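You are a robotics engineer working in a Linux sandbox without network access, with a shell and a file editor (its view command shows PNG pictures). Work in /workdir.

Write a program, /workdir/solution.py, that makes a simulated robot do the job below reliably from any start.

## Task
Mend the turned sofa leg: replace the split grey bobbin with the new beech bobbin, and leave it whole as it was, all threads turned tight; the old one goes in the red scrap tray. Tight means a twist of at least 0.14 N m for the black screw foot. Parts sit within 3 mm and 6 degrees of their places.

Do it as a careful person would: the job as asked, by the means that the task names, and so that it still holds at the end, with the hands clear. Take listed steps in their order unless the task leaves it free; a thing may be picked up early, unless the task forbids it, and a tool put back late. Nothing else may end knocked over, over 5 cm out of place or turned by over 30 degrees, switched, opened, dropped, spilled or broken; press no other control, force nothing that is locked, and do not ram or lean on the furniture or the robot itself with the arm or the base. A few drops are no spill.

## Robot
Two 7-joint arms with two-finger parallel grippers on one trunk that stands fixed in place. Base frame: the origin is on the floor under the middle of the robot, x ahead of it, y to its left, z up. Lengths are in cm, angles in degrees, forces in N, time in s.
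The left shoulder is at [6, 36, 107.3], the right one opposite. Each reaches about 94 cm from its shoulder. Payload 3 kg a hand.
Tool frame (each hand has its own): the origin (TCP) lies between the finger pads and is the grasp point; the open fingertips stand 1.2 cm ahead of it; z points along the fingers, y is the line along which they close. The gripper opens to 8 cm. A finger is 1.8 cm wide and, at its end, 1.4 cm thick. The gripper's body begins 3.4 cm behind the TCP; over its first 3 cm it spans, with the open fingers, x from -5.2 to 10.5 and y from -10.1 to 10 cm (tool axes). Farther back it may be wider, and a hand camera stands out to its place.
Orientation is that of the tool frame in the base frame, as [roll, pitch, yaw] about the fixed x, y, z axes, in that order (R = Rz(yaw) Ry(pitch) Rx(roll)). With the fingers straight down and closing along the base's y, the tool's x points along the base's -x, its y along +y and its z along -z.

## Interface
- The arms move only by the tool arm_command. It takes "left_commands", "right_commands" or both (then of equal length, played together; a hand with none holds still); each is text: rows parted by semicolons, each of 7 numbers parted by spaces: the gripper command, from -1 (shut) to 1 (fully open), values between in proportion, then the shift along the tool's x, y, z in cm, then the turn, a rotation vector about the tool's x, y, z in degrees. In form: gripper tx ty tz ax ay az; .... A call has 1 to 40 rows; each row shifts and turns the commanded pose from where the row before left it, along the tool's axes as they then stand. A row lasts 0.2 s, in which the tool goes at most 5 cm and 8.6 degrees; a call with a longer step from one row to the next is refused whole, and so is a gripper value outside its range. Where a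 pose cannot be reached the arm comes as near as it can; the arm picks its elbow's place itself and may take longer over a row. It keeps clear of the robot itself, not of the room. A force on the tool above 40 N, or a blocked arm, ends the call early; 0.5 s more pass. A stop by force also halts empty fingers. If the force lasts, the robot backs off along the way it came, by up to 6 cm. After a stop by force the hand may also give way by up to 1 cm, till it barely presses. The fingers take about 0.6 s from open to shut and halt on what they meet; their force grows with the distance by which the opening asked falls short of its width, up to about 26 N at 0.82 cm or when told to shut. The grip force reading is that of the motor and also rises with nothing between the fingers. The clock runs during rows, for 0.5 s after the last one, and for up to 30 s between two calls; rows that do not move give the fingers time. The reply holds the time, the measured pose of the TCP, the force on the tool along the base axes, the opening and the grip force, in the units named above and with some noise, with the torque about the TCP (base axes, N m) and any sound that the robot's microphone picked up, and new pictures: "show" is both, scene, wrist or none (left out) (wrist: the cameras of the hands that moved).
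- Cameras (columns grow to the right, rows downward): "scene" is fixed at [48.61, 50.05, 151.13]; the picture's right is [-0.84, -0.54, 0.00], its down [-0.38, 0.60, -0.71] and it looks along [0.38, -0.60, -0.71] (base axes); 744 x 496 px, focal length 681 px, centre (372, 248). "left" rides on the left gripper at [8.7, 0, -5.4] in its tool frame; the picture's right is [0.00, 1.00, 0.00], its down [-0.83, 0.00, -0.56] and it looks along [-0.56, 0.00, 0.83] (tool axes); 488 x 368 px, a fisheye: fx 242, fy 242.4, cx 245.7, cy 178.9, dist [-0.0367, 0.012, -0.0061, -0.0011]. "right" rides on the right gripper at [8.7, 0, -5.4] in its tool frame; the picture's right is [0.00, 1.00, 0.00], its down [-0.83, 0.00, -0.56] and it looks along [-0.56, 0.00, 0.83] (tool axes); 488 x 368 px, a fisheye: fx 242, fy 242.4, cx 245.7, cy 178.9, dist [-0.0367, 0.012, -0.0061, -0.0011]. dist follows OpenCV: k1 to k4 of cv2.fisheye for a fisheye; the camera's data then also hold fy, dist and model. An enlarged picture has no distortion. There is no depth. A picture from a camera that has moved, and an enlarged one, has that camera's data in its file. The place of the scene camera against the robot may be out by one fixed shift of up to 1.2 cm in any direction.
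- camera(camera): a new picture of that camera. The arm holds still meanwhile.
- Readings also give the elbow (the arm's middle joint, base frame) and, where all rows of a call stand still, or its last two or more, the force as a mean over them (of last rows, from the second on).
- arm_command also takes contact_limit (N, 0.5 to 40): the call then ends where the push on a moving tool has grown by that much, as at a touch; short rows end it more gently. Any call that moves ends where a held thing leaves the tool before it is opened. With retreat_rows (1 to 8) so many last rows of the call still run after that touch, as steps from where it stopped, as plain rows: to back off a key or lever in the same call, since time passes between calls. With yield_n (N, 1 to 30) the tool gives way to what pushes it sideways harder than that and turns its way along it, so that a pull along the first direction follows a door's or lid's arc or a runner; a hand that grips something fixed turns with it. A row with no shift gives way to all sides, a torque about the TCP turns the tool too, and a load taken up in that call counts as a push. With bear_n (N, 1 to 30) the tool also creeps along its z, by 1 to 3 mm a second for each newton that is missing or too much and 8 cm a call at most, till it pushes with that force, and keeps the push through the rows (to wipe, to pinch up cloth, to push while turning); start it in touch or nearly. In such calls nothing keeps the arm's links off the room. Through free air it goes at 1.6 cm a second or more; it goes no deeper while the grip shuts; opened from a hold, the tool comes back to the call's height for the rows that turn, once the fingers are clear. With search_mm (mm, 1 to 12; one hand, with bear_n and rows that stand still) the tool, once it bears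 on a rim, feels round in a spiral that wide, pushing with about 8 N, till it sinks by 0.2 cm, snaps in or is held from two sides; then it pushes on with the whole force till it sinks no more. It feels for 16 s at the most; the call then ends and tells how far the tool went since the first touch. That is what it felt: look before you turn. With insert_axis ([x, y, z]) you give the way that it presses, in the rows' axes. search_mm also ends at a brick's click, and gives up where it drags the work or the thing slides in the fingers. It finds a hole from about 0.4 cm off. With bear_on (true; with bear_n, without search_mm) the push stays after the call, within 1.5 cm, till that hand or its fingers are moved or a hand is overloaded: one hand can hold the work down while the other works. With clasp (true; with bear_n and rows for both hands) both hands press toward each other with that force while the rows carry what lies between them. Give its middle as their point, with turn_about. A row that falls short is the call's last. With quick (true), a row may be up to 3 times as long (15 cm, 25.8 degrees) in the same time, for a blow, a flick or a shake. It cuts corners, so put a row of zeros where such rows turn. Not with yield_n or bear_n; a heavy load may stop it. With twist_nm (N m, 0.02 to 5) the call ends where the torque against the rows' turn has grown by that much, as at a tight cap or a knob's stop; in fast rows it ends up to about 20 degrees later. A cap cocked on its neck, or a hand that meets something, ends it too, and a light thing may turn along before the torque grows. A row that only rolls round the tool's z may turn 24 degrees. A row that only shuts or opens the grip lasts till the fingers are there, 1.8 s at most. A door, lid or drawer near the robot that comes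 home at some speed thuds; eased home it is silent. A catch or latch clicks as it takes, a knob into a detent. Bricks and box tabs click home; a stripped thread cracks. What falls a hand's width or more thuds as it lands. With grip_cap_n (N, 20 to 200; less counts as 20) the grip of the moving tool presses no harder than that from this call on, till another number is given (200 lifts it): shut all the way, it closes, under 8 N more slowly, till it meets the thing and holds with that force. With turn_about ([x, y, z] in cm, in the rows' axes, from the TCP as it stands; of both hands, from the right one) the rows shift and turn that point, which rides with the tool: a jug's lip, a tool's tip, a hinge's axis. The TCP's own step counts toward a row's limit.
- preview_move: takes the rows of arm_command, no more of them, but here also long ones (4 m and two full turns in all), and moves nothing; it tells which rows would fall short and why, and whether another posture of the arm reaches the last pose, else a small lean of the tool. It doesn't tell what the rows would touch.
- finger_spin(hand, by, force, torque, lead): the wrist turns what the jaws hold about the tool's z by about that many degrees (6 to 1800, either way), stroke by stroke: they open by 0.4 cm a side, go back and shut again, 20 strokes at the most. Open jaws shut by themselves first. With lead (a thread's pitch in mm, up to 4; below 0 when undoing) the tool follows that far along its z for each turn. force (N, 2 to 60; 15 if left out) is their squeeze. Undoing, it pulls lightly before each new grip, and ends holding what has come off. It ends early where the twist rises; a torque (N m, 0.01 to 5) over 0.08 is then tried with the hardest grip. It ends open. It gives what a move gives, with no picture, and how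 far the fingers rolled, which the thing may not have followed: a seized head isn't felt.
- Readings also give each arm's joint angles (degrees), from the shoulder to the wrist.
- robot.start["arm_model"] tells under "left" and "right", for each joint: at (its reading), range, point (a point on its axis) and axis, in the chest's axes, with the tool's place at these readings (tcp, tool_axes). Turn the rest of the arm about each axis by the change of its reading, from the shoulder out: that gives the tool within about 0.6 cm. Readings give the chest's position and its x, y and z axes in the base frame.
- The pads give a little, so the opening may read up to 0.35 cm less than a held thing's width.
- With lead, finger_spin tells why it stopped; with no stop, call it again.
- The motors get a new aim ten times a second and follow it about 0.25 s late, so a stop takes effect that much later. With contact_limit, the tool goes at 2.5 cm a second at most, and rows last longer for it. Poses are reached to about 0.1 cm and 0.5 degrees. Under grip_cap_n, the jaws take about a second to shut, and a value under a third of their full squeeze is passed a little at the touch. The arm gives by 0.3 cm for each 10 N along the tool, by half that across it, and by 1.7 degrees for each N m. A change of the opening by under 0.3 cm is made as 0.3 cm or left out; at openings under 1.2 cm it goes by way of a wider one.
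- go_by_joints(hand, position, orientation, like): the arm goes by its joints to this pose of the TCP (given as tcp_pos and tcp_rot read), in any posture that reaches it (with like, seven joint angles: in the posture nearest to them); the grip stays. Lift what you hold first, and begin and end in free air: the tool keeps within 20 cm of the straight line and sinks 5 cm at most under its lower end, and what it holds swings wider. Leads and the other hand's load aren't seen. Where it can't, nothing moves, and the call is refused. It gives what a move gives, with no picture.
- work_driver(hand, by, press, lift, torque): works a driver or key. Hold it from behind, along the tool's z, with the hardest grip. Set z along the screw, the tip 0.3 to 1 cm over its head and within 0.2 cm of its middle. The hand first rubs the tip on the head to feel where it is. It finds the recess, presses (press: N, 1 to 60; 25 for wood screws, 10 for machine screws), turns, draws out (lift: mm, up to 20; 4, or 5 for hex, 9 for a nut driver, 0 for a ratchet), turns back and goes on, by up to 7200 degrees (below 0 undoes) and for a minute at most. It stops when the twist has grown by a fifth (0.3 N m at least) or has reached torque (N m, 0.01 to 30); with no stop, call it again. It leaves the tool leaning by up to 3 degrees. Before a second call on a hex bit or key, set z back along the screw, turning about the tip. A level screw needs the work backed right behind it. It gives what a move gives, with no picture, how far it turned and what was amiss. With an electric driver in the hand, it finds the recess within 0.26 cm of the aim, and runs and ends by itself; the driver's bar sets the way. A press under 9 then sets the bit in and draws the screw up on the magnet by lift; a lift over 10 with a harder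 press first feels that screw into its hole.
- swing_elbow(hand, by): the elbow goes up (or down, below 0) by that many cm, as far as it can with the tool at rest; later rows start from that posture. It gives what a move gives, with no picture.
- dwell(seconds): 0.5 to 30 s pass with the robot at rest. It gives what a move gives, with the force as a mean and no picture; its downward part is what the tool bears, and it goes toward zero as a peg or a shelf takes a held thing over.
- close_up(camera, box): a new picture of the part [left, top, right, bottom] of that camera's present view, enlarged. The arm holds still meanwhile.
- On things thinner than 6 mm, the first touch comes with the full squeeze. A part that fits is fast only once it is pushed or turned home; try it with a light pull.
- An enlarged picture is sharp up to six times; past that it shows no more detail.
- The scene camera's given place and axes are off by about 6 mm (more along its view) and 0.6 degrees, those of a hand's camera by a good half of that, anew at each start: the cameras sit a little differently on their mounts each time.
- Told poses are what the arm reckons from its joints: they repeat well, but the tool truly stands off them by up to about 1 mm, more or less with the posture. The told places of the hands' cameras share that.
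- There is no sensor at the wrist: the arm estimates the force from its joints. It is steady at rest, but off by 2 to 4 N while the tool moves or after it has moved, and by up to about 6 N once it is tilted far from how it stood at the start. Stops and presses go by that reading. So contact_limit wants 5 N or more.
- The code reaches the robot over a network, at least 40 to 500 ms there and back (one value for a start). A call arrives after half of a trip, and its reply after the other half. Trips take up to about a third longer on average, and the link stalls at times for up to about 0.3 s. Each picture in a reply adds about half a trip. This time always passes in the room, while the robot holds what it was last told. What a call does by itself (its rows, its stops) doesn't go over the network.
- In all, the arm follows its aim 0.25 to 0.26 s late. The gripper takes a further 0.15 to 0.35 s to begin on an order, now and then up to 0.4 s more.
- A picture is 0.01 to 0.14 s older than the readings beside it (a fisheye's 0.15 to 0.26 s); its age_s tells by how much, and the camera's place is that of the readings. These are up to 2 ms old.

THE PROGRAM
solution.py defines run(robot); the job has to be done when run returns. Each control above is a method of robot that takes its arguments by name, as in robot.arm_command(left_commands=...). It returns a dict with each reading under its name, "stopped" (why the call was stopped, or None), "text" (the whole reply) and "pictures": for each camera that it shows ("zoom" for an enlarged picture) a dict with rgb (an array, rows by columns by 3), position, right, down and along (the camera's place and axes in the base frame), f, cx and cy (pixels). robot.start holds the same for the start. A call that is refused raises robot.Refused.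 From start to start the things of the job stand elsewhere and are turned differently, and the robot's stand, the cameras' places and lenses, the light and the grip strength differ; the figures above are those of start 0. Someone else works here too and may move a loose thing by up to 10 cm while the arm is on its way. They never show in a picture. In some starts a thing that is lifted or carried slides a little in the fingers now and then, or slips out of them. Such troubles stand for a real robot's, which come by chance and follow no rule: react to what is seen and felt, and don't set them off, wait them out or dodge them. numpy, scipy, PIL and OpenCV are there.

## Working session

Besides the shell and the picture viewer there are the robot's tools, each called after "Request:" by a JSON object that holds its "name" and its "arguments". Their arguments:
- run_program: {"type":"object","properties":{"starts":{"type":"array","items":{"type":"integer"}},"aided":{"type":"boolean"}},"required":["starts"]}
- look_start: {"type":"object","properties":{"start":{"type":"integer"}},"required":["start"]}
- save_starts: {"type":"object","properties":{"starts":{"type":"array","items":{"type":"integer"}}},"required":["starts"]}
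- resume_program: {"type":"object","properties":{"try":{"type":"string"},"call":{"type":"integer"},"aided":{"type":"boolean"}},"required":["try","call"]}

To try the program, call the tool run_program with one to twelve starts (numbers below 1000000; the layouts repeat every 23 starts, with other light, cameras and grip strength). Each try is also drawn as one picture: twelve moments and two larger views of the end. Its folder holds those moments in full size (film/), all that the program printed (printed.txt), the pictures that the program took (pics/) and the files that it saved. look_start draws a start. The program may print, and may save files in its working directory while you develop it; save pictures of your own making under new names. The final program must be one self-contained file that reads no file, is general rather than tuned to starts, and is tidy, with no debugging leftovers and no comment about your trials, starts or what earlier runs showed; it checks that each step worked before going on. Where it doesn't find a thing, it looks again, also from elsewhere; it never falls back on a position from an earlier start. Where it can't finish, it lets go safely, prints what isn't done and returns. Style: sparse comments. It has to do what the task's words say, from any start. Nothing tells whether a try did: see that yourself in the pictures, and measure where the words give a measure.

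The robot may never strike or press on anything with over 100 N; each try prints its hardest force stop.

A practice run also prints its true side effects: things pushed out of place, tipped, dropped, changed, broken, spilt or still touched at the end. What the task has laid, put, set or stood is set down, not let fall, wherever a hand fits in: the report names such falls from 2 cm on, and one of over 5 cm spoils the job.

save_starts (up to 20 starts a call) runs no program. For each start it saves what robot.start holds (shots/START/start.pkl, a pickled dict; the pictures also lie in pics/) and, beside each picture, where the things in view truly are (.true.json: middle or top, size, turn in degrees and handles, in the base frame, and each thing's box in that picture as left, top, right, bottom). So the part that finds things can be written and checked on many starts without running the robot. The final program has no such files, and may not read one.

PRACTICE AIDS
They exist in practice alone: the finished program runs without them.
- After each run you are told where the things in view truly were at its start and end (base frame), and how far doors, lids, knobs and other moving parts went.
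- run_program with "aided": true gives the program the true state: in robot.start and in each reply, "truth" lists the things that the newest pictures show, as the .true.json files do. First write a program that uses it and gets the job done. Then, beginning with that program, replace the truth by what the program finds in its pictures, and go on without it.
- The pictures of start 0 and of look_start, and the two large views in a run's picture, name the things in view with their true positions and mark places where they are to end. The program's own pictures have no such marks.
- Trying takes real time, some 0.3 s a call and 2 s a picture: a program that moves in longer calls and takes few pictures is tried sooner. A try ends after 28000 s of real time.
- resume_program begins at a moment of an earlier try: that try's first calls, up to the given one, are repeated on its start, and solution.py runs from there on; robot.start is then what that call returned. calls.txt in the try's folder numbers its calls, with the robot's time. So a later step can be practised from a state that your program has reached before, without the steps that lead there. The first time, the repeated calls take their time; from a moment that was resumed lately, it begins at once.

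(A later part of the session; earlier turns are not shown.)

```bash
cd /workdir && wc -l src/* && cat src/h_job.py
```

```text
   48 src/a_head.py
  126 src/b_vision.py
   90 src/c_parts.py
  145 src/d_bench.py
  189 src/e_find.py
  206 src/f_arm.py
  146 src/g_plan.py
  489 src/h_job.py
 1439 total


# ---------------------------------------------------------------- the job

STROKE, THREAD_PITCH, TIGHT_TORQUE = 290.0, 0.125, 0.3
HOVER, STAND_OFF = 4.2, 3.3


class Job:
    def __init__(self, robot):
        self.robot = robot
        self.right, self.left = Arm(robot, "right"), Arm(robot, "left")
        self.arm = self.right
        self.new, self.stack = leg_parts()
        self.old, self.foot = self.stack[0], self.stack[-1]
        self.bench = Bench([self.new, *self.stack])
        self.strokes, self.tight_height = 0, None

    def steps(self):
        return [("find the leg, the tray and the new bobbin", self.survey),
                *((f"take off the {p.name}", partial(self.bring, p, "table")) for p in self.stack[:0:-1]),
                ("put the split bobbin into the tray", partial(self.bring, self.old, "tray")),
                *((f"put on the {p.name}", partial(self.bring, p, "leg")) for p in [self.new, *self.stack[1:]]),
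                ("turn the foot tight", self.tighten)]

    def bring(self, part, goal):
        for _ in range(12):
            if part.where == goal:
                return
            self.advance(part, goal)
        raise Trouble(f"the {part.name} is not yet where it belongs")

    def advance(self, part, goal):
        if part.where == "lost":
            self.search(part)
        elif part.where == "leg" and part.bored:
            self.lift_off(part)
        elif part.where == "leg":
            self.unscrew()
        elif part.where != "hand":
            self.pick_up(part)
        elif goal == "tray":
            self.scrap(part)
        elif goal == "table" or not self.arm.ready:
            self.park(part)
        elif part.bored:
            self.thread(part)
        else:
            self.screw_on()

    # moving about and looking

    def travel(self, goal, rest=0):
        """Goes over all that is in the way, to the goal or to a safe height above it."""
        arm, blocks = self.arm, self.bench.blocks()
        if arm.cramped():
            arm.retire_to(arm.poised)
        arm.aim = (arm.tcp, arm.axes)
        poses = route(arm, goal)
        width = arm.width if arm.held else max(arm.width, arm.opening)
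        heights = np.array([p.tcp[2] + max(lift_needed(np.vstack([p.hand(width), arm.load_points(p)]), blocks, 1.5), 0)
                            for p in poses])
        heights = np.max([heights, np.r_[heights[1:], 0], np.r_[0, heights[:-1]]], 0)
        heights = np.minimum(np.maximum.accumulate(heights), np.maximum.accumulate(heights[::-1])[::-1])
        path = [replace(p, tcp=at_height(p.tcp, z)) for p, z in zip(poses, heights)]
        if heights[0] > arm.pose.tcp[2] + 1.5:
            arm.must_go(path[0])
        for first in range(0, len(path), 5):
            arm.ease()
            arm.must_go(*path[first:first + 5], rest=rest * (first + 5 >= len(path)))
        arm.ease()

    def go_to(self, goal, rest=0):
        self.travel(goal)
        self.arm.must_go(goal, rest=rest)

    def use(self, arm):
        if arm is not self.arm:
            self.arm.go_home()
            self.arm = arm
        if not arm.calibrated:
            self.calibrate()

    def look(self, centre, radius):
        view = self.arm.look(centre, radius)
        view.hide(self.bench.leg_boxes(), self.bench.leg, np.eye(3))
        return view

    def aim_camera(self, eyes, target):
        if not self.arm.held:
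            self.arm.opening = 8.0
        self.travel(viewpoint(self.arm, target, eyes), rest=2)

    def look_down(self, point, height, radius):
        target, outward = at_height(point, TABLE + 1), heading(self.arm.outward(point))
        self.aim_camera([at_height(point, height) + shift * outward for shift in (0, -3, 3, -6, 6, -10, 10, -15)], target)
        return self.look(target, radius)

    def leg_pose(self, part, centre):
        arm, bench = self.arm, self.bench
        blocks = bench.blocks(without=[p for p in bench.parts if p.where == "leg"])
        beside = blocks[gaps(centre[None], blocks)[0] > 0]
        found = best_pose(working_grips([arm], part, centre), opening_for(part), beside)
        return found[1] if found else grip_pose(part, centre, UP, arm.outward(centre), RING_TILT)

    def calibrate(self):
        arm = self.arm
        for opening, tilt in ((3.5, 40), (3.0, 44), (4.0, 36), (3.5, 30)):
            arm.opening, arm.mount = opening, NOMINAL_MOUNT
            self.travel(Pose(at_height(self.bench.leg, 91.5), arm.outward(self.bench.leg), tilt), rest=2)
            mount, share = camera_mount(arm.look(arm.tcp, 4.2, hide_hand=False), arm.width)
            if share > 0.6:
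                arm.mount, arm.calibrated = mount, True
                return
        raise Trouble(f"the {arm.side} camera does not show the fingers")

    def survey(self):
        bench, arm = self.bench, self.right
        self.left.go_home()
        arm.retire_to(arm.poised)
        for spot in ([70, -3, TABLE], [70, -13, TABLE], [70, 8, TABLE], [76, -3, TABLE]):
            arm.must_go(viewpoint(arm, np.array(spot), [at_height(spot, 108) - [4, 0, 0]]), rest=2)
            view = arm.look(np.array(spot), 24)
            bench.leg = find_plate(view, spot, 24)
            if bench.leg is not None:
                break
        else:
            raise Trouble("the leg is not in sight")
        bench.stack_up(self.stack)
        bench.tray, bench.tray_yaw = find_tray(view, bench, spot, 26) or (None, 0.0)
        self.use(arm)
        self.measure_leg()
        self.tight_height = self.height_on_rod(self.foot, self.foot.centre) or self.foot.centre[2]
        if bench.tray is None:
            self.locate_tray()
        seen = sight_anywhere(view, self.new, bench, spot, 24, [UP])
        if not (seen and self.examine(self.new, seen.centre)):
            self.search(self.new)

    def measure_leg(self):
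        arm, bench, foot = self.arm, self.bench, self.foot
        for attempt in range(4):
            self.go_to(Pose(at_height(bench.leg, 88.5 + attempt), arm.outward(bench.leg) - 8 * attempt, RING_TILT), 2)
            seen = sight_near(arm.look(foot.centre, 4.5), foot, foot.centre, 2.2, (0.3, 0.3, 0.1, 0, 0, 0))
            if seen:
                bench.leg = at_height(seen.centre, 0)
                bench.stack_up(self.stack)
                if attempt:
                    return
        raise Trouble("the foot is not in sight on the leg")

    def sweep(self, first):
        """Places to look from, nearest first."""
        spots = self.bench.leg + grid([-16, -6, 5], [-15, -5, 5, 15])
        return [first, *sorted(spots, key=lambda spot: apart(spot, first))]

    def locate_tray(self):
        bench = self.bench
        for spot in self.sweep(bench.leg if bench.tray is None else bench.tray):
            view = self.look_down(spot - 4 * heading(self.arm.outward(spot)), 102, 18)
            found = find_tray(view, bench, spot, 18)
            if found:
                bench.tray, bench.tray_yaw = found
                return view
        raise Trouble("the tray is not in sight")

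    def search(self, part):
        """Looks for a part on the rod and all over the table."""
        bench = self.bench
        last, seat = bench.leg if part.centre is None else part.centre, bench.seat(part)
        height = self.height_on_rod(part, seat)
        if height:
            part.where, part.centre, part.axis = "leg", seat if part.bored else at_height(seat, height), UP
            return
        doubtful = []
        for spot in self.sweep(last):
            seen = sight_anywhere(self.look_down(spot, 102, 15), part, bench, spot, 15, MAIN_STANCES)
            if seen and seen.merit < 0.72:
                doubtful.append(seen)
            elif seen and self.examine(part, seen.centre):
                return
        if not any(self.examine(part, seen.centre) for seen in sorted(doubtful, key=lambda s: -s.merit)):
            raise Trouble(f"the {part.name} is nowhere to be seen")

    def height_on_rod(self, part, seat):
        """The height of the part's middle if it is on the rod at about that seat, else None."""
        if seat[2] > ROD_TOP + 1:
            return None
        self.aim_camera(slant_eyes(seat, self.arm.outward(seat) + np.array([180, 150, 210, 120, 240])), seat)
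        seen = sight_on_axis(self.arm.look(seat, 6), part, seat, 0.3 if part.bored else 0.9)
        return seen and seen.centre[2]

    def examine(self, part, centre):
        """Looks closely how a part lies: from above and, unless that tells all, along its axis."""
        leg, floor = self.bench.leg, self.bench.floor(centre)
        views = [self.look_down(centre, 94, 7)]
        seen = sight_closely(views, part, centre, floor)
        if seen and not (part.reversible and abs(seen.axis[2]) > 0.97):
            level = np.degrees(np.arctan2(seen.axis[1], seen.axis[0]))
            bearings = level + np.array([0, 180, 25, 205, -25, 155, 90, 270])
            self.aim_camera(slant_eyes(centre, [b for b in bearings if apart(centre + 6 * heading(b), leg) > 5]), centre)
            seen = sight_closely([*views, self.look(centre, 7)], part, seen.centre, floor)
        return self.note(part, seen)

    def note(self, part, seen):
        """Takes a sighting of a loose part as its place."""
        part.where = "lost"
        if seen and self.bench.inside(seen.centre) > -2:
            floor = self.bench.floor(seen.centre)
            axis = -seen.axis if part.reversible and seen.axis[2] < 0 else seen.axis
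            part.axis = UP * np.sign(axis[2]) if abs(axis[2]) > 0.97 else axis
            part.centre = at_height(seen.centre, floor + part.rest_height(part.axis))
            part.where = "tray" if floor == TRAY_FLOOR else "table"
        return part.where != "lost"

    def look_round(self):
        """Makes sure of all that is loose."""
        self.locate_tray()
        for part in self.bench.parts:
            if part.where == "table" and not self.examine(part, part.centre):
                self.search(part)

    # taking and leaving

    def grasp(self, part, pose, lift, ready=True):
        arm = self.arm
        if arm.lower(pose.tcp[2]) < 0.35:
            arm.settle(pose, 0.08)
            arm.jaws(0)
            if abs(arm.width - 2 * part.radius + 0.2) < 0.45 or (arm.width > 0.6 and not ready):
                arm.take(part, pose, ready)
                arm.must_go(pose.moved(lift * UP), stride=1.5)
                return
            arm.jaws(opening_for(part))
        arm.must_go(pose.moved(HOVER * UP))
        raise Trouble(f"the fingers missed the {part.name}")

    def lift_off(self, part):
        arm = self.arm
        pose = self.leg_pose(part, part.centre).moved(0.4 * UP * (part.centre[2] < STACK_BASE + 2))
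        arm.opening = opening_for(part)
        self.travel(pose)
        self.grasp(part, pose, ROD_TOP + 1.5 - (part.centre[2] - part.height / 2))

    def working_grip(self, part, centre, least=LEAST_ROOM):
        arms = [self.right, self.left] if part.bored else [self.right]
        return best_pose(working_grips(arms, part, centre), opening_for(part), self.bench.blocks(without=[part]), least)

    def pick_up(self, part):
        blocks = self.bench.blocks(without=[part])
        working = part.stands() and self.working_grip(part, part.centre)
        found = working or any_grip([self.right, self.left], part, blocks)
        if not found:
            part.where = "lost"
            raise Trouble(f"the {part.name} is out of reach")
        (arm, pose), before = found, part.centre
        self.use(arm)
        arm.opening = opening_for(part)
        self.go_to(pose.moved(HOVER * UP), rest=2)
        if self.note(part, sight_near(self.look(before, 5), part, before, 2.0)):
            pose = pose.moved(part.centre - before)
            if apart(before, part.centre) < 1.0 and room_for(arm, pose, arm.opening, blocks) > LEAST_ROOM - 0.1:
                arm.must_go(pose.moved(HOVER * UP - UP))
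                self.grasp(part, pose, HOVER, ready=bool(working))

    def reserved_space(self, part):
        """Where the hand has yet to go: to the leg, to the tray and to the other parts on the table."""
        bench = self.bench
        places = [(self.old, at_height(bench.leg, STACK_BASE + 1.25))]
        if self.old.where != "tray":
            places.append((self.old, at_height(bench.tray, TRAY_FLOOR + 1.25)))
        points = [grip_pose(p, c, UP, self.right.outward(c), RING_TILT).hand(opening_for(p)) for p, c in places]
        for other in bench.parts:
            found = other is not part and other.where == "table" and self.working_grip(other, other.centre)
            if found:
                points.append(found[1].hand(opening_for(other)))
        return np.vstack(points)

    def set_down(self, part, pose, opening, leeway, wheeled=False):
        """Lowers the held part till it rests, lets go and rises."""
        arm = self.arm
        self.travel(pose)
        if arm.lower(pose.tcp[2]) < leeway:
            if wheeled:
                arm.wheel()
            arm.release(opening)
        arm.go(pose.moved(HOVER * UP), rest=2)
        if arm.held:
            self.look_round()
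            raise Trouble(f"something was in the way of the {part.name}")

    def park(self, part):
        """Stands the held part where it is easy to take; if this grip can't, lays it where the next one can."""
        arm, bench = self.arm, self.bench
        tilt, lean = standing_tilt(part, arm.held_axis)
        wheeled, laid = lean > SAFE_LEAN and part.ball_shaped, lean > SAFE_LEAN and not part.ball_shaped
        if laid and lean < 90:
            tilt = min(np.arange(LEAST_TILT, RING_TILT), key=lambda t: abs(Pose(UP, 0, t).axes[2] @ arm.held_axis))
        blocks, reserved, spots = bench.blocks(), self.reserved_space(part), free_spots(bench, part.radius + 3 * wheeled)
        roomy = (s for s in spots if clearance(reserved, np.array([part_block(part, s + UP, UP)])) > 1)
        for least, spot in chain(zip(repeat(0.9), roomy), zip(repeat(LEAST_ROOM), spots)):
            handy = apart(spot, arm.shoulder) < 69 if laid else self.working_grip(part, spot + part.height / 2 * UP, least)
            found = handy and best_pose(set_down_poses(arm, spot, [tilt]), opening_for(part), blocks, least)
            if found:
                plain = arm.ready
                self.set_down(part, found[1], opening_for(part), 0.7 if plain else 1.5, wheeled)
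                if not (plain and self.note(part, sight_near(self.look(part.centre, 5), part, part.centre, 1.5))):
                    self.examine(part, part.centre)
                return
        raise Trouble(f"there is no room for the {part.name}")

    def scrap(self, part):
        arm, bench = self.arm, self.bench
        self.locate_tray()
        opening, middle = arm.width + 0.7, at_height(bench.tray, TRAY_FLOOR)
        tilts = standing_tilt(part, arm.held_axis)[0] - np.array([0, 5, 10, 20])
        options = [(cost + 0.1 * abs(shift).sum() + 2 * rise, arm, pose.moved(rise * UP))
                   for shift in grid([-0.8, 0, 0.8], [-0.8, 0, 0.8])
                   for cost, _, pose in set_down_poses(arm, middle + turn(UP, bench.tray_yaw) @ shift, tilts)
                   for rise in (0, 0.3, 0.6, 1.0)]
        found = best_pose(options, opening, bench.blocks(), 0.1)
        if found is None:
            arm.ready = False
            self.park(part)
            return
        self.set_down(part, found[1], opening, 1.2)
        self.locate_tray()
        self.examine(part, part.centre)

    # the rod

    def over_rod(self, part, az, tilt, back, height):
        """The pose that holds the mouth of the part's bore at a height over the rod's tip."""
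        arm = self.arm
        pose = Pose(at_height(self.bench.leg, ROD_TOP + height) - back * heading(az), az, tilt)
        return pose.moved(-pose.axes @ (arm.offset - part.height / 2 * arm.held_axis))

    def check_hold(self, part, most_lean):
        """Looks how the part sits in the fingers now."""
        arm = self.arm
        view = arm.look(arm.tcp + arm.axes @ arm.offset, 4)
        seen = sight_in_hand(view, part, arm.offset, arm.held_axis)
        if seen:
            arm.offset = (seen.centre - view.tcp) @ view.tool
            if angle_between(seen.axis, UP) > most_lean:
                arm.held_axis, arm.ready = seen.axis @ view.tool, False
        return arm.ready

    def thread(self, part):
        arm, bench = self.arm, self.bench
        seat = bench.seat(part)
        az = self.leg_pose(part, seat).az
        self.go_to(self.over_rod(part, az, RING_TILT, STAND_OFF, 0.9), rest=2)
        if not self.check_hold(part, 10):
            return
        above = self.over_rod(part, az, RING_TILT, 0, 0.5)
        arm.must_go(above.moved(0.4 * UP), above, stride=2, rest=1)
        if arm.lower(above.tcp[2] - 1.5, stride=0.2) > 0.15:
            arm.feel_in()
        depth = max(seat[2] - (above.axes @ arm.offset)[2], seat[2] - part.height / 2 + 1.6)
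        entered = arm.tcp[2] < above.tcp[2] - 1.2 and apart(arm.tcp, above.tcp) < 1.0
        if not entered or (arm.tcp[2] > depth + 0.4 and arm.lower(depth, limit=14) > 0.6):
            arm.ready = False
            arm.go(replace(arm.pose, tcp=at_height(arm.tcp, above.tcp[2] + 1)), stride=1)
            raise Trouble(f"the {part.name} did not go down the rod")
        arm.release(opening_for(part))
        part.where, part.centre, part.axis = "leg", seat, UP
        arm.go(replace(above, tcp=at_height(above.tcp, ROD_TOP + 3)))

    # the foot

    def foot_pose(self, swing):
        return grip_pose(self.foot, self.foot.centre, UP, self.right.outward(self.bench.leg) + 10 + swing, 0)

    def comes_free(self):
        """Pulls lightly; a foot that is on its thread stays down."""
        arm, start = self.arm, self.arm.pose
        before = arm.tcp[2]
        arm.go(start.moved(0.35 * UP), rest=2)
        rise = arm.tcp[2] - before
        if rise < 0.18:
            arm.go(start)
        return rise >= 0.18

    def reach_foot(self, swing):
        """Brings the open hand round the foot on the rod."""
        arm, pose, opening = self.right, self.foot_pose(swing), opening_for(self.foot)
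        self.use(arm)
        if np.linalg.norm(arm.tcp - pose.tcp) < 1:
            arm.send(arm.jaw_row(opening) + arm.twist_rows(pose.az - arm.pose.az))
        else:
            arm.opening = opening
            self.travel(pose)
            if arm.lower(pose.tcp[2]) > 0.35:
                raise Trouble("the fingers did not get round the foot")
        arm.settle(pose, 0.08)

    def unscrew(self):
        arm, foot = self.right, self.foot
        for _ in range(16):
            self.reach_foot(-STROKE)
            arm.jaws(0)
            if abs(arm.width - 2 * foot.radius + 0.1) > 0.4:
                arm.jaws(opening_for(foot))
                foot.where = "lost"
                raise Trouble("the fingers missed the foot")
            if arm.send(arm.twist_rows(STROKE)) and self.comes_free():
                arm.take(foot, self.foot_pose(0))
                arm.must_go(arm.pose.moved(2 * UP), stride=1, rest=2)
                return
            self.count_stroke(1)
        raise Trouble("the foot does not come off")

    def count_stroke(self, way):
        self.strokes += way
        self.foot.centre = self.foot.centre + way * THREAD_PITCH * STROKE / 360 * UP

    def screw_on(self):
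        arm, foot = self.arm, self.foot
        az = self.foot_pose(0).az
        self.go_to(self.over_rod(foot, az, 0, 0, 2.0), rest=2)
        if not self.check_hold(foot, 4.5):
            return
        above = self.over_rod(foot, az, 0, 0, 0.5)
        arm.must_go(above, rest=1)
        arm.settle(above, 0.04)
        arm.lower(above.tcp[2] - 1.2, stride=0.2, limit=5)
        arm.go(arm.pose.moved(-0.1 * UP))
        arm.send(arm.twist_rows(-STROKE))
        if self.comes_free():
            arm.must_go(arm.pose.moved(2 * UP), stride=1)
            arm.ready = False
            raise Trouble("the foot did not catch its thread")
        arm.release(opening_for(foot))
        foot.where, foot.centre, foot.axis = "leg", at_height(self.bench.leg, foot.centre[2]), UP

    def tighten(self):
        """Runs the foot down by nearly as many strokes as it came up, then turns it to the torque."""
        arm, foot = self.right, self.foot
        self.bring(foot, "leg")
        while self.strokes > 1:
            self.reach_foot(0)
            arm.send(arm.jaw_row(2 * foot.radius - 0.45) + arm.twist_rows(-STROKE))
            self.count_stroke(-1)
        self.reach_foot(-60)
        tight = any(arm.spin(by=720, lead=10 * THREAD_PITCH, force=20, torque=TIGHT_TORQUE) for _ in range(4))
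        self.bench.stack_up([self.new, *self.stack[1:]])
        height = self.height_on_rod(foot, foot.centre)
        if not tight or (height and height > self.tight_height + 0.35):
            foot.centre = at_height(foot.centre, height or foot.centre[2])
            self.unscrew()
            self.strokes = 0
            raise Trouble("the foot did not come down tight")

    def free_hand(self):
        """Lets go of a part that a stopped move has left on the rod."""
        arm, part = self.arm, self.arm.held
        if part:
            centre = arm.tcp + arm.axes @ arm.offset
            if apart(centre, self.bench.leg) < 0.8 and centre[2] - part.height / 2 < ROD_TOP - 0.1:
                arm.lower(arm.tcp[2] - max(centre[2] - self.bench.seat(part)[2] - 0.6, 0))
                arm.release(opening_for(part))

    def finish(self):
        """Puts down what is held and takes the hand away."""
        with suppress(Trouble, self.robot.Refused):
            self.free_hand()
            if self.arm.held:
                self.park(self.arm.held)
        with suppress(Trouble, self.robot.Refused):
            self.arm.go_home()


def run(robot):
    job = Job(robot)
    steps, troubles = job.steps(), 0
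    while steps and troubles < 6:
        name, action = steps[0]
        try:
            job.free_hand()
            if troubles in (2, 4) and action != job.survey:
                job.look_round()
            action()
            steps, troubles = steps[1:], 0
        except (Trouble, robot.Refused) as trouble:
            print(f"While trying to {name}: {trouble}")
            troubles += 1
    job.finish()
    print("Not done: " + "; ".join(name for name, _ in steps) if steps else "The leg is mended.")
```

```bash
cd /workdir && cat src/a_head.py src/c_parts.py src/d_bench.py src/f_arm.py
```

```text
"""Mends the turned sofa leg: takes it apart, swaps the split bobbin for the new one and rebuilds it."""
from contextlib import suppress
from dataclasses import dataclass, field, replace
from functools import cached_property, partial
from itertools import chain, product, repeat

import cv2
import numpy as np
from scipy.optimize import differential_evolution
from scipy.spatial.transform import Rotation

UP = np.array([0.0, 0.0, 1.0])
TABLE = 73.0
TRAY_FLOOR, TRAY_RIM, TRAY_HALF = 73.4, 75.8, 5.0
PLATE_TOP, PLATE_HALF, PLINTH_HALF = 73.5, (3.3, 5.8), (2.9, 3.8)
STACK_BASE, ROD_TOP, ROD_RADIUS = 74.8, 84.1, 0.4


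class Trouble(Exception):
    """A step did not work and may be tried again."""


def turn(axis, degrees):
    return Rotation.from_rotvec(np.asarray(axis, float) * degrees, degrees=True).as_matrix()


def heading(degrees):
    return np.array([np.cos(np.radians(degrees)), np.sin(np.radians(degrees)), 0.0])


def unit(v):
    return v / (np.linalg.norm(v, axis=-1, keepdims=True) + 1e-12)


def angle_between(a, b):
    return np.degrees(np.arccos(np.clip(unit(a) @ unit(b), -1, 1)))


def at_height(point, z):
    return np.array([point[0], point[1], z])


def apart(a, b):
    return float(np.hypot(a[0] - b[0], a[1] - b[1]))


def grid(xs, ys, zs=(0.0,)):
    return np.stack(np.meshgrid(xs, ys, zs, indexing="ij"), -1).reshape(-1, 3)


# ---------------------------------------------------------------- the things of the job

@dataclass(eq=False)
class Part:
    """A turned part: its outline as (radius, height) pairs, and its colour as a multiple of the table's."""
    name: str
    outline: tuple
    colour: tuple
    bored: bool = True
    reversible: bool = True
    ball_shaped: bool = False
    gloss: float = 1.0
    centre: np.ndarray = None
    axis: np.ndarray = field(default_factory=UP.copy)
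    where: str = "leg"

    def __post_init__(self):
        profile = np.array(self.outline, float)
        self.radius, self.height = profile.max(0)
        self.profile = profile - [0, self.height / 2]
        self.skin = np.vstack([circle(r, z, 40)[0] for r, z in self.profile])

    def stands(self):
        return self.axis[2] > 0.97

    def rest_height(self, axis):
        """Height of the middle over what the part lies on."""
        return float(np.max(self.profile @ [np.hypot(*axis[:2]), -axis[2]]))

    def silhouette(self, view, place, axes, count=80):
        skin = place + self.skin @ axes.T
        pixels = view.project(skin)
        loop = cv2.convexHull(pixels.astype(np.float32), returnPoints=False)[:, 0]
        loop = np.r_[loop, loop[0]]
        run = np.r_[0, np.cumsum(np.linalg.norm(np.diff(pixels[loop], axis=0), axis=1))]
        stops = np.linspace(0, run[-1], count, endpoint=False)
        points = np.stack([np.interp(stops, run, skin[loop, k]) for k in range(3)], 1)
        return points, unit(np.roll(points, -1, 0) - np.roll(points, 1, 0))

    def bore(self, view, place, axes, count=32):
        """The two rims of the bore's mouth on the face that is turned to the camera."""
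        facing = unit(view.eye - place) @ axes[:, 2]
        if abs(facing) < 0.6 or not self.bored:
            return np.zeros((0, 3)), np.zeros((0, 3))
        rims = [circle(r, np.sign(facing) * (self.height / 2 - sunk), count) for r, sunk in ((0.45, 0.1), (0.55, 0))]
        return rigid(*map(np.vstack, zip(*rims)))(view, place, axes)

    def edges(self, view, place, axes):
        return tuple(map(np.vstack, zip(self.silhouette(view, place, axes), self.bore(view, place, axes))))


def leg_parts():
    """The new bobbin, and the leg's parts from the bottom up."""
    def mirrored(half, height):
        return tuple(half) + tuple((r, height - z) for r, z in reversed(half) if z < height / 2)

    bobbin = mirrored([(1.75, 0), (2.15, 0.36), (2.41, 0.77), (2.5, 1.25)], 2.5)
    baluster = ((1.55, 0), (1.95, 0.4), (2.1, 0.9), (1.99, 1.5), (1.68, 2.1), (1.25, 2.6))
    foot = ((1.37, 0), (1.57, 0.2), (1.57, 1.5), (1.17, 1.8))
    return Part("new bobbin", bobbin, (1.19, 1.11, 1.01), where="table"), [
        Part("split bobbin", bobbin, (0.61, 0.66, 0.77)),
        Part("collar", mirrored([(2.0, 0), (2.2, 0.2)], 1.0), (0.62, 0.51, 0.51)),
        Part("baluster", baluster, (0.94, 1.0, 1.13), reversible=False, ball_shaped=True),
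        Part("bead", mirrored([(1.2, 0), (1.5, 0.17), (1.65, 0.37), (1.7, 0.6)], 1.2), (1.3, 1.45, 1.77)),
        Part("ferrule", mirrored([(1.2, 0), (1.3, 0.1)], 1.0), (0.75, 0.63, 0.22), gloss=3.5),
        Part("foot", foot, (0.35, 0.38, 0.47), bored=False, reversible=False, gloss=1.5)]


def axes_along(axis):
    side = unit(np.cross(axis, [0.36, 0.48, 0.8]))
    return np.c_[side, np.cross(axis, side), axis]


def pad_edges(opening):
    ends = np.array([[(0.87, 0.1, 0.95), (0.87, 0.8, 0.95)], [(0.87, 0.93, 0.78), (0.87, 0.94, -0.47)],
                     [(0.7, 0.81, -0.56), (-0.75, 0.81, -0.56)], [(-0.87, 0.15, -0.56), (-0.87, 0.7, -0.56)]])
    ends[..., 1] += opening / 2
    return segments(np.vstack([ends, ends * [1, -1, 1]]), 10)


def camera_mount(view, opening):
    """Where the camera truly sits on the hand, from where it sees the finger pads."""
    edges = rigid(*pad_edges(opening))
    flat = np.arange(-0.9, 0.91, 0.05)
    shifts = grid(flat, flat, np.arange(-1.2, 1.21, 0.15)) @ view.axes
    best = shifts[np.argmax(edge_scores(view, *edges(view, view.tcp, view.tool), shifts)[0])]
    place, axes, share = fit_edges([view], edges, view.tcp + best, view.tool, [1, 1, 1, 0, 0, 0.5])
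    return ((view.eye - place) @ axes, view.axes @ axes), share


# ---------------------------------------------------------------- the hand and what it must keep clear of

FINGER_BOXES = np.array([[-0.9, 0.9, 0, 1.45, -0.6, 1.2], [-1.0, 1.0, 0.3, 2.1, -1.4, -0.6],
                         [-1.05, 1.05, 0.3, 2.65, -3.4, -1.4]]).reshape(-1, 3, 2)
BODY_BOXES = np.array([[-1.95, 1.95, -10.2, 10.2, -10.5, -3.4], [-2.5, 2.5, -8, 8, -10.5, -6],
                       [-3.15, 3.15, -4, 4, -11, -8.5], [-2.6, 2.6, -10.5, 10.5, -15, -10],
                       [-5.2, -2, -2, 2, -8.4, -4.5], [-4.4, 4.4, -3, 3, -25, -10.8], [-3, 3, -4.4, 4.4, -25, -10.8],
                       [7.7, 9.6, -1.3, 1.3, -8.5, -5], [9.6, 11.3, -1.3, 1.3, -8.5, -6.3],
                       [2, 8, -0.6, 0.6, -10.2, -7.6]]).reshape(-1, 3, 2)


def box_skins(boxes, spacing):
    skins = []
    for box in boxes:
        points = grid(*(np.linspace(a, b, int((b - a) / spacing) + 2) for a, b in box))
        skins.append(points[np.isclose(points[..., None], box).any((1, 2))])
    return np.vstack(skins)


FINGER_SKIN, BODY_SKIN = box_skins(FINGER_BOXES, 0.7), box_skins(BODY_BOXES, 1.0)


def finger_boxes(opening):
    one = FINGER_BOXES + np.array([0, opening / 2, 0])[:, None]
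    return np.vstack([one, np.sort(one * np.array([1, -1, 1])[:, None])])


@dataclass(eq=False)
class Pose:
    """The camera's side of the hand faces the azimuth; the fingers lean that way by tilt, and sideways by roll."""
    tcp: np.ndarray
    az: float
    tilt: float = 0.0
    roll: float = 0.0

    @cached_property
    def axes(self):
        ahead = heading(self.az)
        left = np.cross(UP, ahead)
        return turn(ahead, self.roll) @ turn(left, -self.tilt) @ np.c_[ahead, -left, -UP]

    def moved(self, shift):
        return replace(self, tcp=self.tcp + shift)

    def toward(self, other, part):
        mine, theirs = (np.r_[p.tcp, p.az, p.tilt, p.roll] for p in (self, other))
        mix = mine + part * (theirs - mine)
        return Pose(mix[:3], *mix[3:])

    def steps_to(self, other, stride):
        swing = np.linalg.norm([other.az - self.az, other.tilt - self.tilt]) + abs(other.roll - self.roll)
        count = int(np.ceil(max(np.linalg.norm(other.tcp - self.tcp) / stride, swing / 8, 1e-6)))
        return [self.toward(other, (k + 1) / count) for k in range(count)]

    def fingers(self, opening):
        one = FINGER_SKIN + [0, opening / 2, 0]
        return self.tcp + np.vstack([one, one * [1, -1, 1]]) @ self.axes.T

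    def body(self):
        return self.tcp + BODY_SKIN @ self.axes.T

    def hand(self, opening):
        return np.vstack([self.fingers(opening), self.body()])


def block(centre, top, half=(0, 0), yaw=0.0, radius=0.0):
    return [centre[0], centre[1], np.radians(yaw), half[0], half[1], radius, top]


def part_block(part, centre, axis):
    flat = abs(axis[2]) > 0.95
    radius = part.radius if flat else np.linalg.norm(part.profile, axis=1).max()
    return block(centre, centre[2] + part.rest_height(-axis), radius=radius)


def gaps(points, blocks):
    """Level distance from each point to each block."""
    dx, dy = points[:, :1] - blocks[:, 0], points[:, 1:2] - blocks[:, 1]
    cos, sin = np.cos(blocks[:, 2]), np.sin(blocks[:, 2])
    u, v = abs(dx * cos + dy * sin) - blocks[:, 3], abs(dy * cos - dx * sin) - blocks[:, 4]
    return np.hypot(np.maximum(u, 0), np.maximum(v, 0)) + np.minimum(np.maximum(u, v), 0) - blocks[:, 5]


def clearance(points, blocks):
    points = points[points[:, 2] < blocks[:, 6].max() + 3]
    return float(np.maximum(gaps(points, blocks), points[:, 2:] - blocks[:, 6]).min(initial=3))


def lift_needed(points, blocks, margin):
    tops = np.where(gaps(points, blocks) < margin, blocks[:, 6], TABLE).max(1, initial=TRAY_RIM)
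    return float((tops + margin - points[:, 2]).max())


class Bench:
    """What is known of the table. Its edges, the leaflet and the sample book lie fixed about the bolted leg."""

    def __init__(self, parts):
        self.parts = parts
        self.leg, self.tray, self.tray_yaw = None, None, 0.0

    def inside(self, points):
        """How far points lie inside the free table top."""
        x, y = np.moveaxis((points - self.leg)[..., :2], -1, 0)
        return np.min([x + 24.5, 12.5 - x, y + 22, 24.5 - y], 0)

    def floor(self, point):
        if self.tray is not None and abs((point - self.tray) @ turn(UP, self.tray_yaw))[:2].max() < TRAY_HALF:
            return TRAY_FLOOR
        aside = abs(point - self.leg)[:2]
        return STACK_BASE if (aside < PLINTH_HALF).all() else PLATE_TOP if (aside < PLATE_HALF).all() else TABLE

    def stack_up(self, parts):
        height = STACK_BASE
        for part in parts:
            part.centre = at_height(self.leg, height + part.height / 2 + 0.1 * (not part.bored))
            height += part.height

    def stack_top(self):
        return STACK_BASE + sum(p.height for p in self.parts if p.where == "leg")

    def seat(self, part):
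        """Where the middle of a part comes to rest when it is let down onto the rod."""
        return at_height(self.leg, (self.stack_top() if part.bored else ROD_TOP - 0.15) + part.height / 2)

    def blocks(self, without=()):
        leg = self.leg
        rows = [block(leg, PLATE_TOP + 0.3, PLATE_HALF), block(leg, STACK_BASE, PLINTH_HALF),
                block(leg, ROD_TOP, radius=ROD_RADIUS),
                block(leg + [0, 44.5, 0], 75.0, (25, 20)), block(leg + [0, 53, 0], 79.0, (25, 20))]
        rows += [block(leg + [32 + 1.07 * k, 0, 0], TABLE + 1.5 * (k + 1), (20, 70)) for k in range(9)]
        rows.append(block(leg + [41.7, 0, 0], 90, (20, 70)))
        if self.tray is not None:
            rows += [block(self.tray + (TRAY_HALF - 0.15) * heading(yaw), TRAY_RIM, (0.15, TRAY_HALF), yaw)
                     for yaw in self.tray_yaw + np.arange(0, 360, 90)]
        rows += [part_block(p, p.centre, p.axis) for p in self.parts
                 if p.where in ("leg", "table", "tray") and p.centre is not None and p not in without]
        return np.array(rows)

    def leg_boxes(self):
        """The rod and what is on it, as boxes that block the view."""
        sizes = [(ROD_RADIUS, STACK_BASE, ROD_TOP)] + [
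            (p.radius, p.centre[2] - p.height / 2, p.centre[2] + p.height / 2) for p in self.parts if p.where == "leg"]
        return np.array([[[-r, r], [-r, r], [low, high]] for r, low, high in sizes])


# ---------------------------------------------------------------- one arm

class Arm:
    REACH, WRIST_BACK, WRIST_ASIDE, UPPER_ARM, FOREARM = 71.9, 20.7, 8.8, 32.66, 39.28

    def __init__(self, robot, side):
        self.robot, self.side, self.sign = robot, side, 1 if side == "left" else -1
        self.shoulder = np.array([6.0, 36.0 * self.sign, 107.3])
        self.lens = robot.start["pictures"][side]
        self.mount, self.calibrated = NOMINAL_MOUNT, False
        self.held, self.offset, self.held_axis, self.ready, self.least_width = None, None, None, False, 0.0
        self.read(robot.start)
        self.opening = min(self.width, 8.0)
        self.adopt_reading()
        self.home = Pose(np.array([37.0, 38.0 * self.sign, 104.0]), 0.0)
        self.poised = Pose(np.array([66.0, 22.0 * self.sign, 100.0]), -12.0 * self.sign)

    def read(self, reply):
        def reading(name):
            return np.array(reply[f"{self.side}_{name}"], float)

        self.tcp, self.width, self.joints = reading("tcp_pos"), float(reading("grip_width")), reading("joint angles")
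        self.axes = Rotation.from_euler("xyz", reading("tcp_rot"), degrees=True).as_matrix()
        self.stopped = reply.get("stopped")

    def adopt_reading(self):
        """Takes the measured pose as the commanded one."""
        x, y, z = self.axes.T
        az = np.degrees(np.arctan2(*np.cross(y, z)[1::-1]))
        middle = self.outward(self.tcp) + self.sign * (180 + self.joints[6])
        az += 360 * round((middle - az) / 360)
        self.pose = Pose(self.tcp, az, np.degrees(np.arcsin(z @ heading(az))), -np.degrees(np.arcsin(y[2])))
        self.aim = (self.tcp, self.axes)

    def outward(self, point):
        return float(np.degrees(np.arctan2(*(point - self.shoulder)[1::-1])))

    def slack(self, pose):
        """How far a pose is from the limits of the arm's stretch, wrist bend and wrist roll, in cm or the like."""
        axes = pose.axes
        v = (pose.tcp - self.shoulder) @ axes - [0, 0, self.WRIST_BACK]
        aside = np.hypot(v[0], v[1]) - self.WRIST_ASIDE
        span = np.hypot(aside, v[2])
        cosine = (span ** 2 + self.FOREARM ** 2 - self.UPPER_ARM ** 2) / (2 * span * self.FOREARM)
        bend = np.degrees(np.arctan2(aside, v[2]) - np.arccos(min(cosine, 1))) - 12.1
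        roll = self.sign * np.degrees(np.arctan2(v[1], v[0]))
        roll += 360 * round((self.sign * (pose.az - self.outward(pose.tcp)) - roll) / 360)
        return min(self.REACH - span, (bend + 33) / 4, (roll + 29) / 6, (299 - roll) / 6)

    def send(self, rows, **options):
        for first in range(0, len(rows), 40):
            text = "; ".join(" ".join(f"{v:.4f}" for v in row) for row in rows[first:first + 40])
            self.read(self.robot.arm_command(**{f"{self.side}_commands": text}, **options))
            if self.stopped:
                self.adopt_reading()
                break
        stopped = self.stopped
        if self.held and stopped and "left the tool" in stopped:
            self.jaws(0)
        if self.held and self.width < self.least_width:
            part = self.held
            self.release(3.0)
            raise Trouble(f"the {part.name} slipped out of the fingers")
        return not stopped

    def row(self, shift=(0, 0, 0), spin=(0, 0, 0)):
        return [np.clip(self.opening / 4 - 1, -1, 1), *shift, *spin]

    def rows_through(self, poses, stride):
        rows = []
        for goal in poses:
            for pose in self.pose.steps_to(goal, stride):
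                (tcp, axes), new_axes = self.aim, pose.axes
                spin = Rotation.from_matrix(axes.T @ new_axes).as_rotvec(degrees=True)
                count = int(np.linalg.norm(spin) / 8.5) + 1
                for k in range(count):
                    turned = axes @ turn(spin, k / count)
                    rows.append(self.row((pose.tcp - tcp) @ turned / count, spin / count))
                self.aim = (pose.tcp, new_axes)
            self.pose = goal
        return rows

    def go(self, *poses, stride=3.0, rest=0, **options):
        """Moves through the poses; False if the move was stopped."""
        return self.send(self.rows_through(poses, stride) + [self.row()] * rest, **options)

    def must_go(self, *poses, **options):
        if not self.go(*poses, **options) or np.linalg.norm(self.tcp - poses[-1].tcp) > 1.0:
            self.adopt_reading()
            raise Trouble(f"the {self.side} arm did not get where it should")

    def settle(self, pose, tolerance=0.05):
        """Brings the measured place onto the pose; later moves keep that correction."""
        for _ in range(4):
            if np.linalg.norm((pose.tcp - self.tcp) * [1, 1, 0.5]) < tolerance:
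                break
            self.aim = (self.tcp, self.aim[1])
            self.must_go(pose, rest=1)
        self.pose, self.aim = replace(self.pose, tcp=pose.tcp), (pose.tcp, self.aim[1])

    def cramped(self):
        """Whether the shoulder is folded back or the arm has wound itself up."""
        return self.joints[1] < 2 or abs(self.joints[2]) > 90 or abs(self.joints[4]) > 80

    def ease(self):
        """Raises the elbow if it has strayed; left to itself it would wind up the wrist."""
        leans_aside = abs(self.axes[:, 2] @ heading(self.outward(self.tcp) + 90)) > 0.2
        if abs(self.joints[4]) > 35 or (abs(self.joints[2]) > 30 and not leans_aside):
            self.read(self.robot.swing_elbow(hand=self.side, by=15))

    def retire_to(self, goal):
        """Rises and goes to a high pose, by the joints if it can, so as to arrive in the usual posture."""
        angles = Rotation.from_matrix(goal.axes).as_euler("xyz", degrees=True).tolist()
        for _ in range(6):
            self.go(self.pose.moved(max(100 - self.tcp[2], 0) * UP))
            with suppress(self.robot.Refused):
                self.read(self.robot.go_by_joints(hand=self.side, position=goal.tcp.tolist(), orientation=angles,
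                                                  like=[0, 0, 0, 130, 0, 55, -180]))
            self.adopt_reading()
            if np.linalg.norm(self.tcp - goal.tcp) < 1 or self.joints[5] > 30:
                break
            off_the_wrist_stop = 8 * heading(90 - self.joints[6])
            self.send([self.row(spin=off_the_wrist_stop)] * 2)
            self.adopt_reading()
        self.go(goal)

    def go_home(self):
        self.retire_to(self.home)
        if np.linalg.norm(self.tcp - self.home.tcp) > 10:
            raise Trouble(f"the {self.side} arm did not get clear")

    def lower(self, height, stride=0.5, limit=6):
        """Goes straight down until a touch; returns how far above the height it stopped."""
        for _ in range(3):
            before = self.tcp[2]
            if self.go(self.pose.moved((height - self.tcp[2]) * UP), stride=stride, contact_limit=limit):
                return 0.0
            if before - self.tcp[2] < 0.25 or self.tcp[2] - height < 0.3:
                break
            self.go(self.pose.moved(0.1 * UP), rest=1)
        return max(self.tcp[2] - height, 0.0)

    def feel_in(self):
        """Presses straight down, feeling round for a way in, until the held part sinks no more."""
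        self.send([self.row()] * 2, bear_n=8, search_mm=6, insert_axis=(-UP @ self.axes).tolist())
        self.adopt_reading()

    def wheel(self):
        """Rolls the held part along the table, between the pads, till it will right itself."""
        axis = self.axes @ self.held_axis
        way = -unit(at_height(axis, 0)) * self.held.radius * np.radians(angle_between(axis, UP) - 20)
        self.go(self.pose.moved(way), stride=0.2, bear_n=12, insert_axis=(-UP @ self.axes).tolist())
        self.adopt_reading()

    def jaw_row(self, opening):
        self.opening = opening
        return [self.row()]

    def jaws(self, opening):
        self.send(self.jaw_row(opening))

    def take(self, part, grip, ready=True):
        self.held, self.ready, part.where = part, ready, "hand"
        self.least_width = min(self.width - 0.3, 2 * ROD_RADIUS + 0.1)
        self.offset, self.held_axis = (part.centre - grip.tcp) @ grip.axes, part.axis @ grip.axes

    def release(self, opening):
        part, self.held = self.held, None
        part.where, part.centre, part.axis = "lost", self.tcp + self.axes @ self.offset, self.axes @ self.held_axis
        self.jaws(opening)

    def spin(self, **options):
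        """Turns what lies between the jaws; True if the twist rose to the torque."""
        self.read(self.robot.finger_spin(hand=self.side, **options))
        self.opening = self.width
        self.adopt_reading()
        return "twist" in (self.stopped or "")

    def twist_rows(self, degrees):
        """Rows that turn an upright hand anticlockwise as seen from above."""
        count = int(abs(degrees) / 23.9) + 1
        self.pose = replace(self.pose, az=self.pose.az + degrees)
        self.aim = (self.aim[0], self.aim[1] @ turn(UP, -degrees))
        return [self.row(spin=(0, 0, -degrees / count))] * count

    def load_points(self, pose):
        if not self.held:
            return np.zeros((0, 3))
        skin = np.vstack([self.held.skin[::3], self.held.skin[::5] * [0.3, 0.3, 1]])
        return pose.tcp + (self.offset + skin @ axes_along(self.held_axis).T) @ pose.axes.T

    def look(self, centre, radius, hide_hand=True):
        """An enlarged picture of a ball of space."""
        local = (centre - self.tcp - self.axes @ self.mount[0]) @ (self.mount[1] @ self.axes.T).T
        aside = np.hypot(*local[:2]) + 1e-9
        middle = [self.lens["cx"], self.lens["cy"]] + self.lens["f"] * np.arctan2(aside, local[2]) * local[:2] / aside
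        half = self.lens["f"] * np.arctan2(radius, np.linalg.norm(local))
        size = np.array(self.lens["rgb"].shape[1::-1])
        middle = np.clip(middle, 20, size - 20)
        box = np.r_[np.maximum(middle - half, 0), np.minimum(middle + half, size)].round().astype(int).tolist()
        view = View(self.robot.close_up(camera=self.side, box=box)["pictures"]["zoom"], self.tcp, self.mount)
        if hide_hand:
            view.hide(np.vstack([finger_boxes(self.width), BODY_BOXES[:1]]), view.tcp, view.tool)
        return view
```

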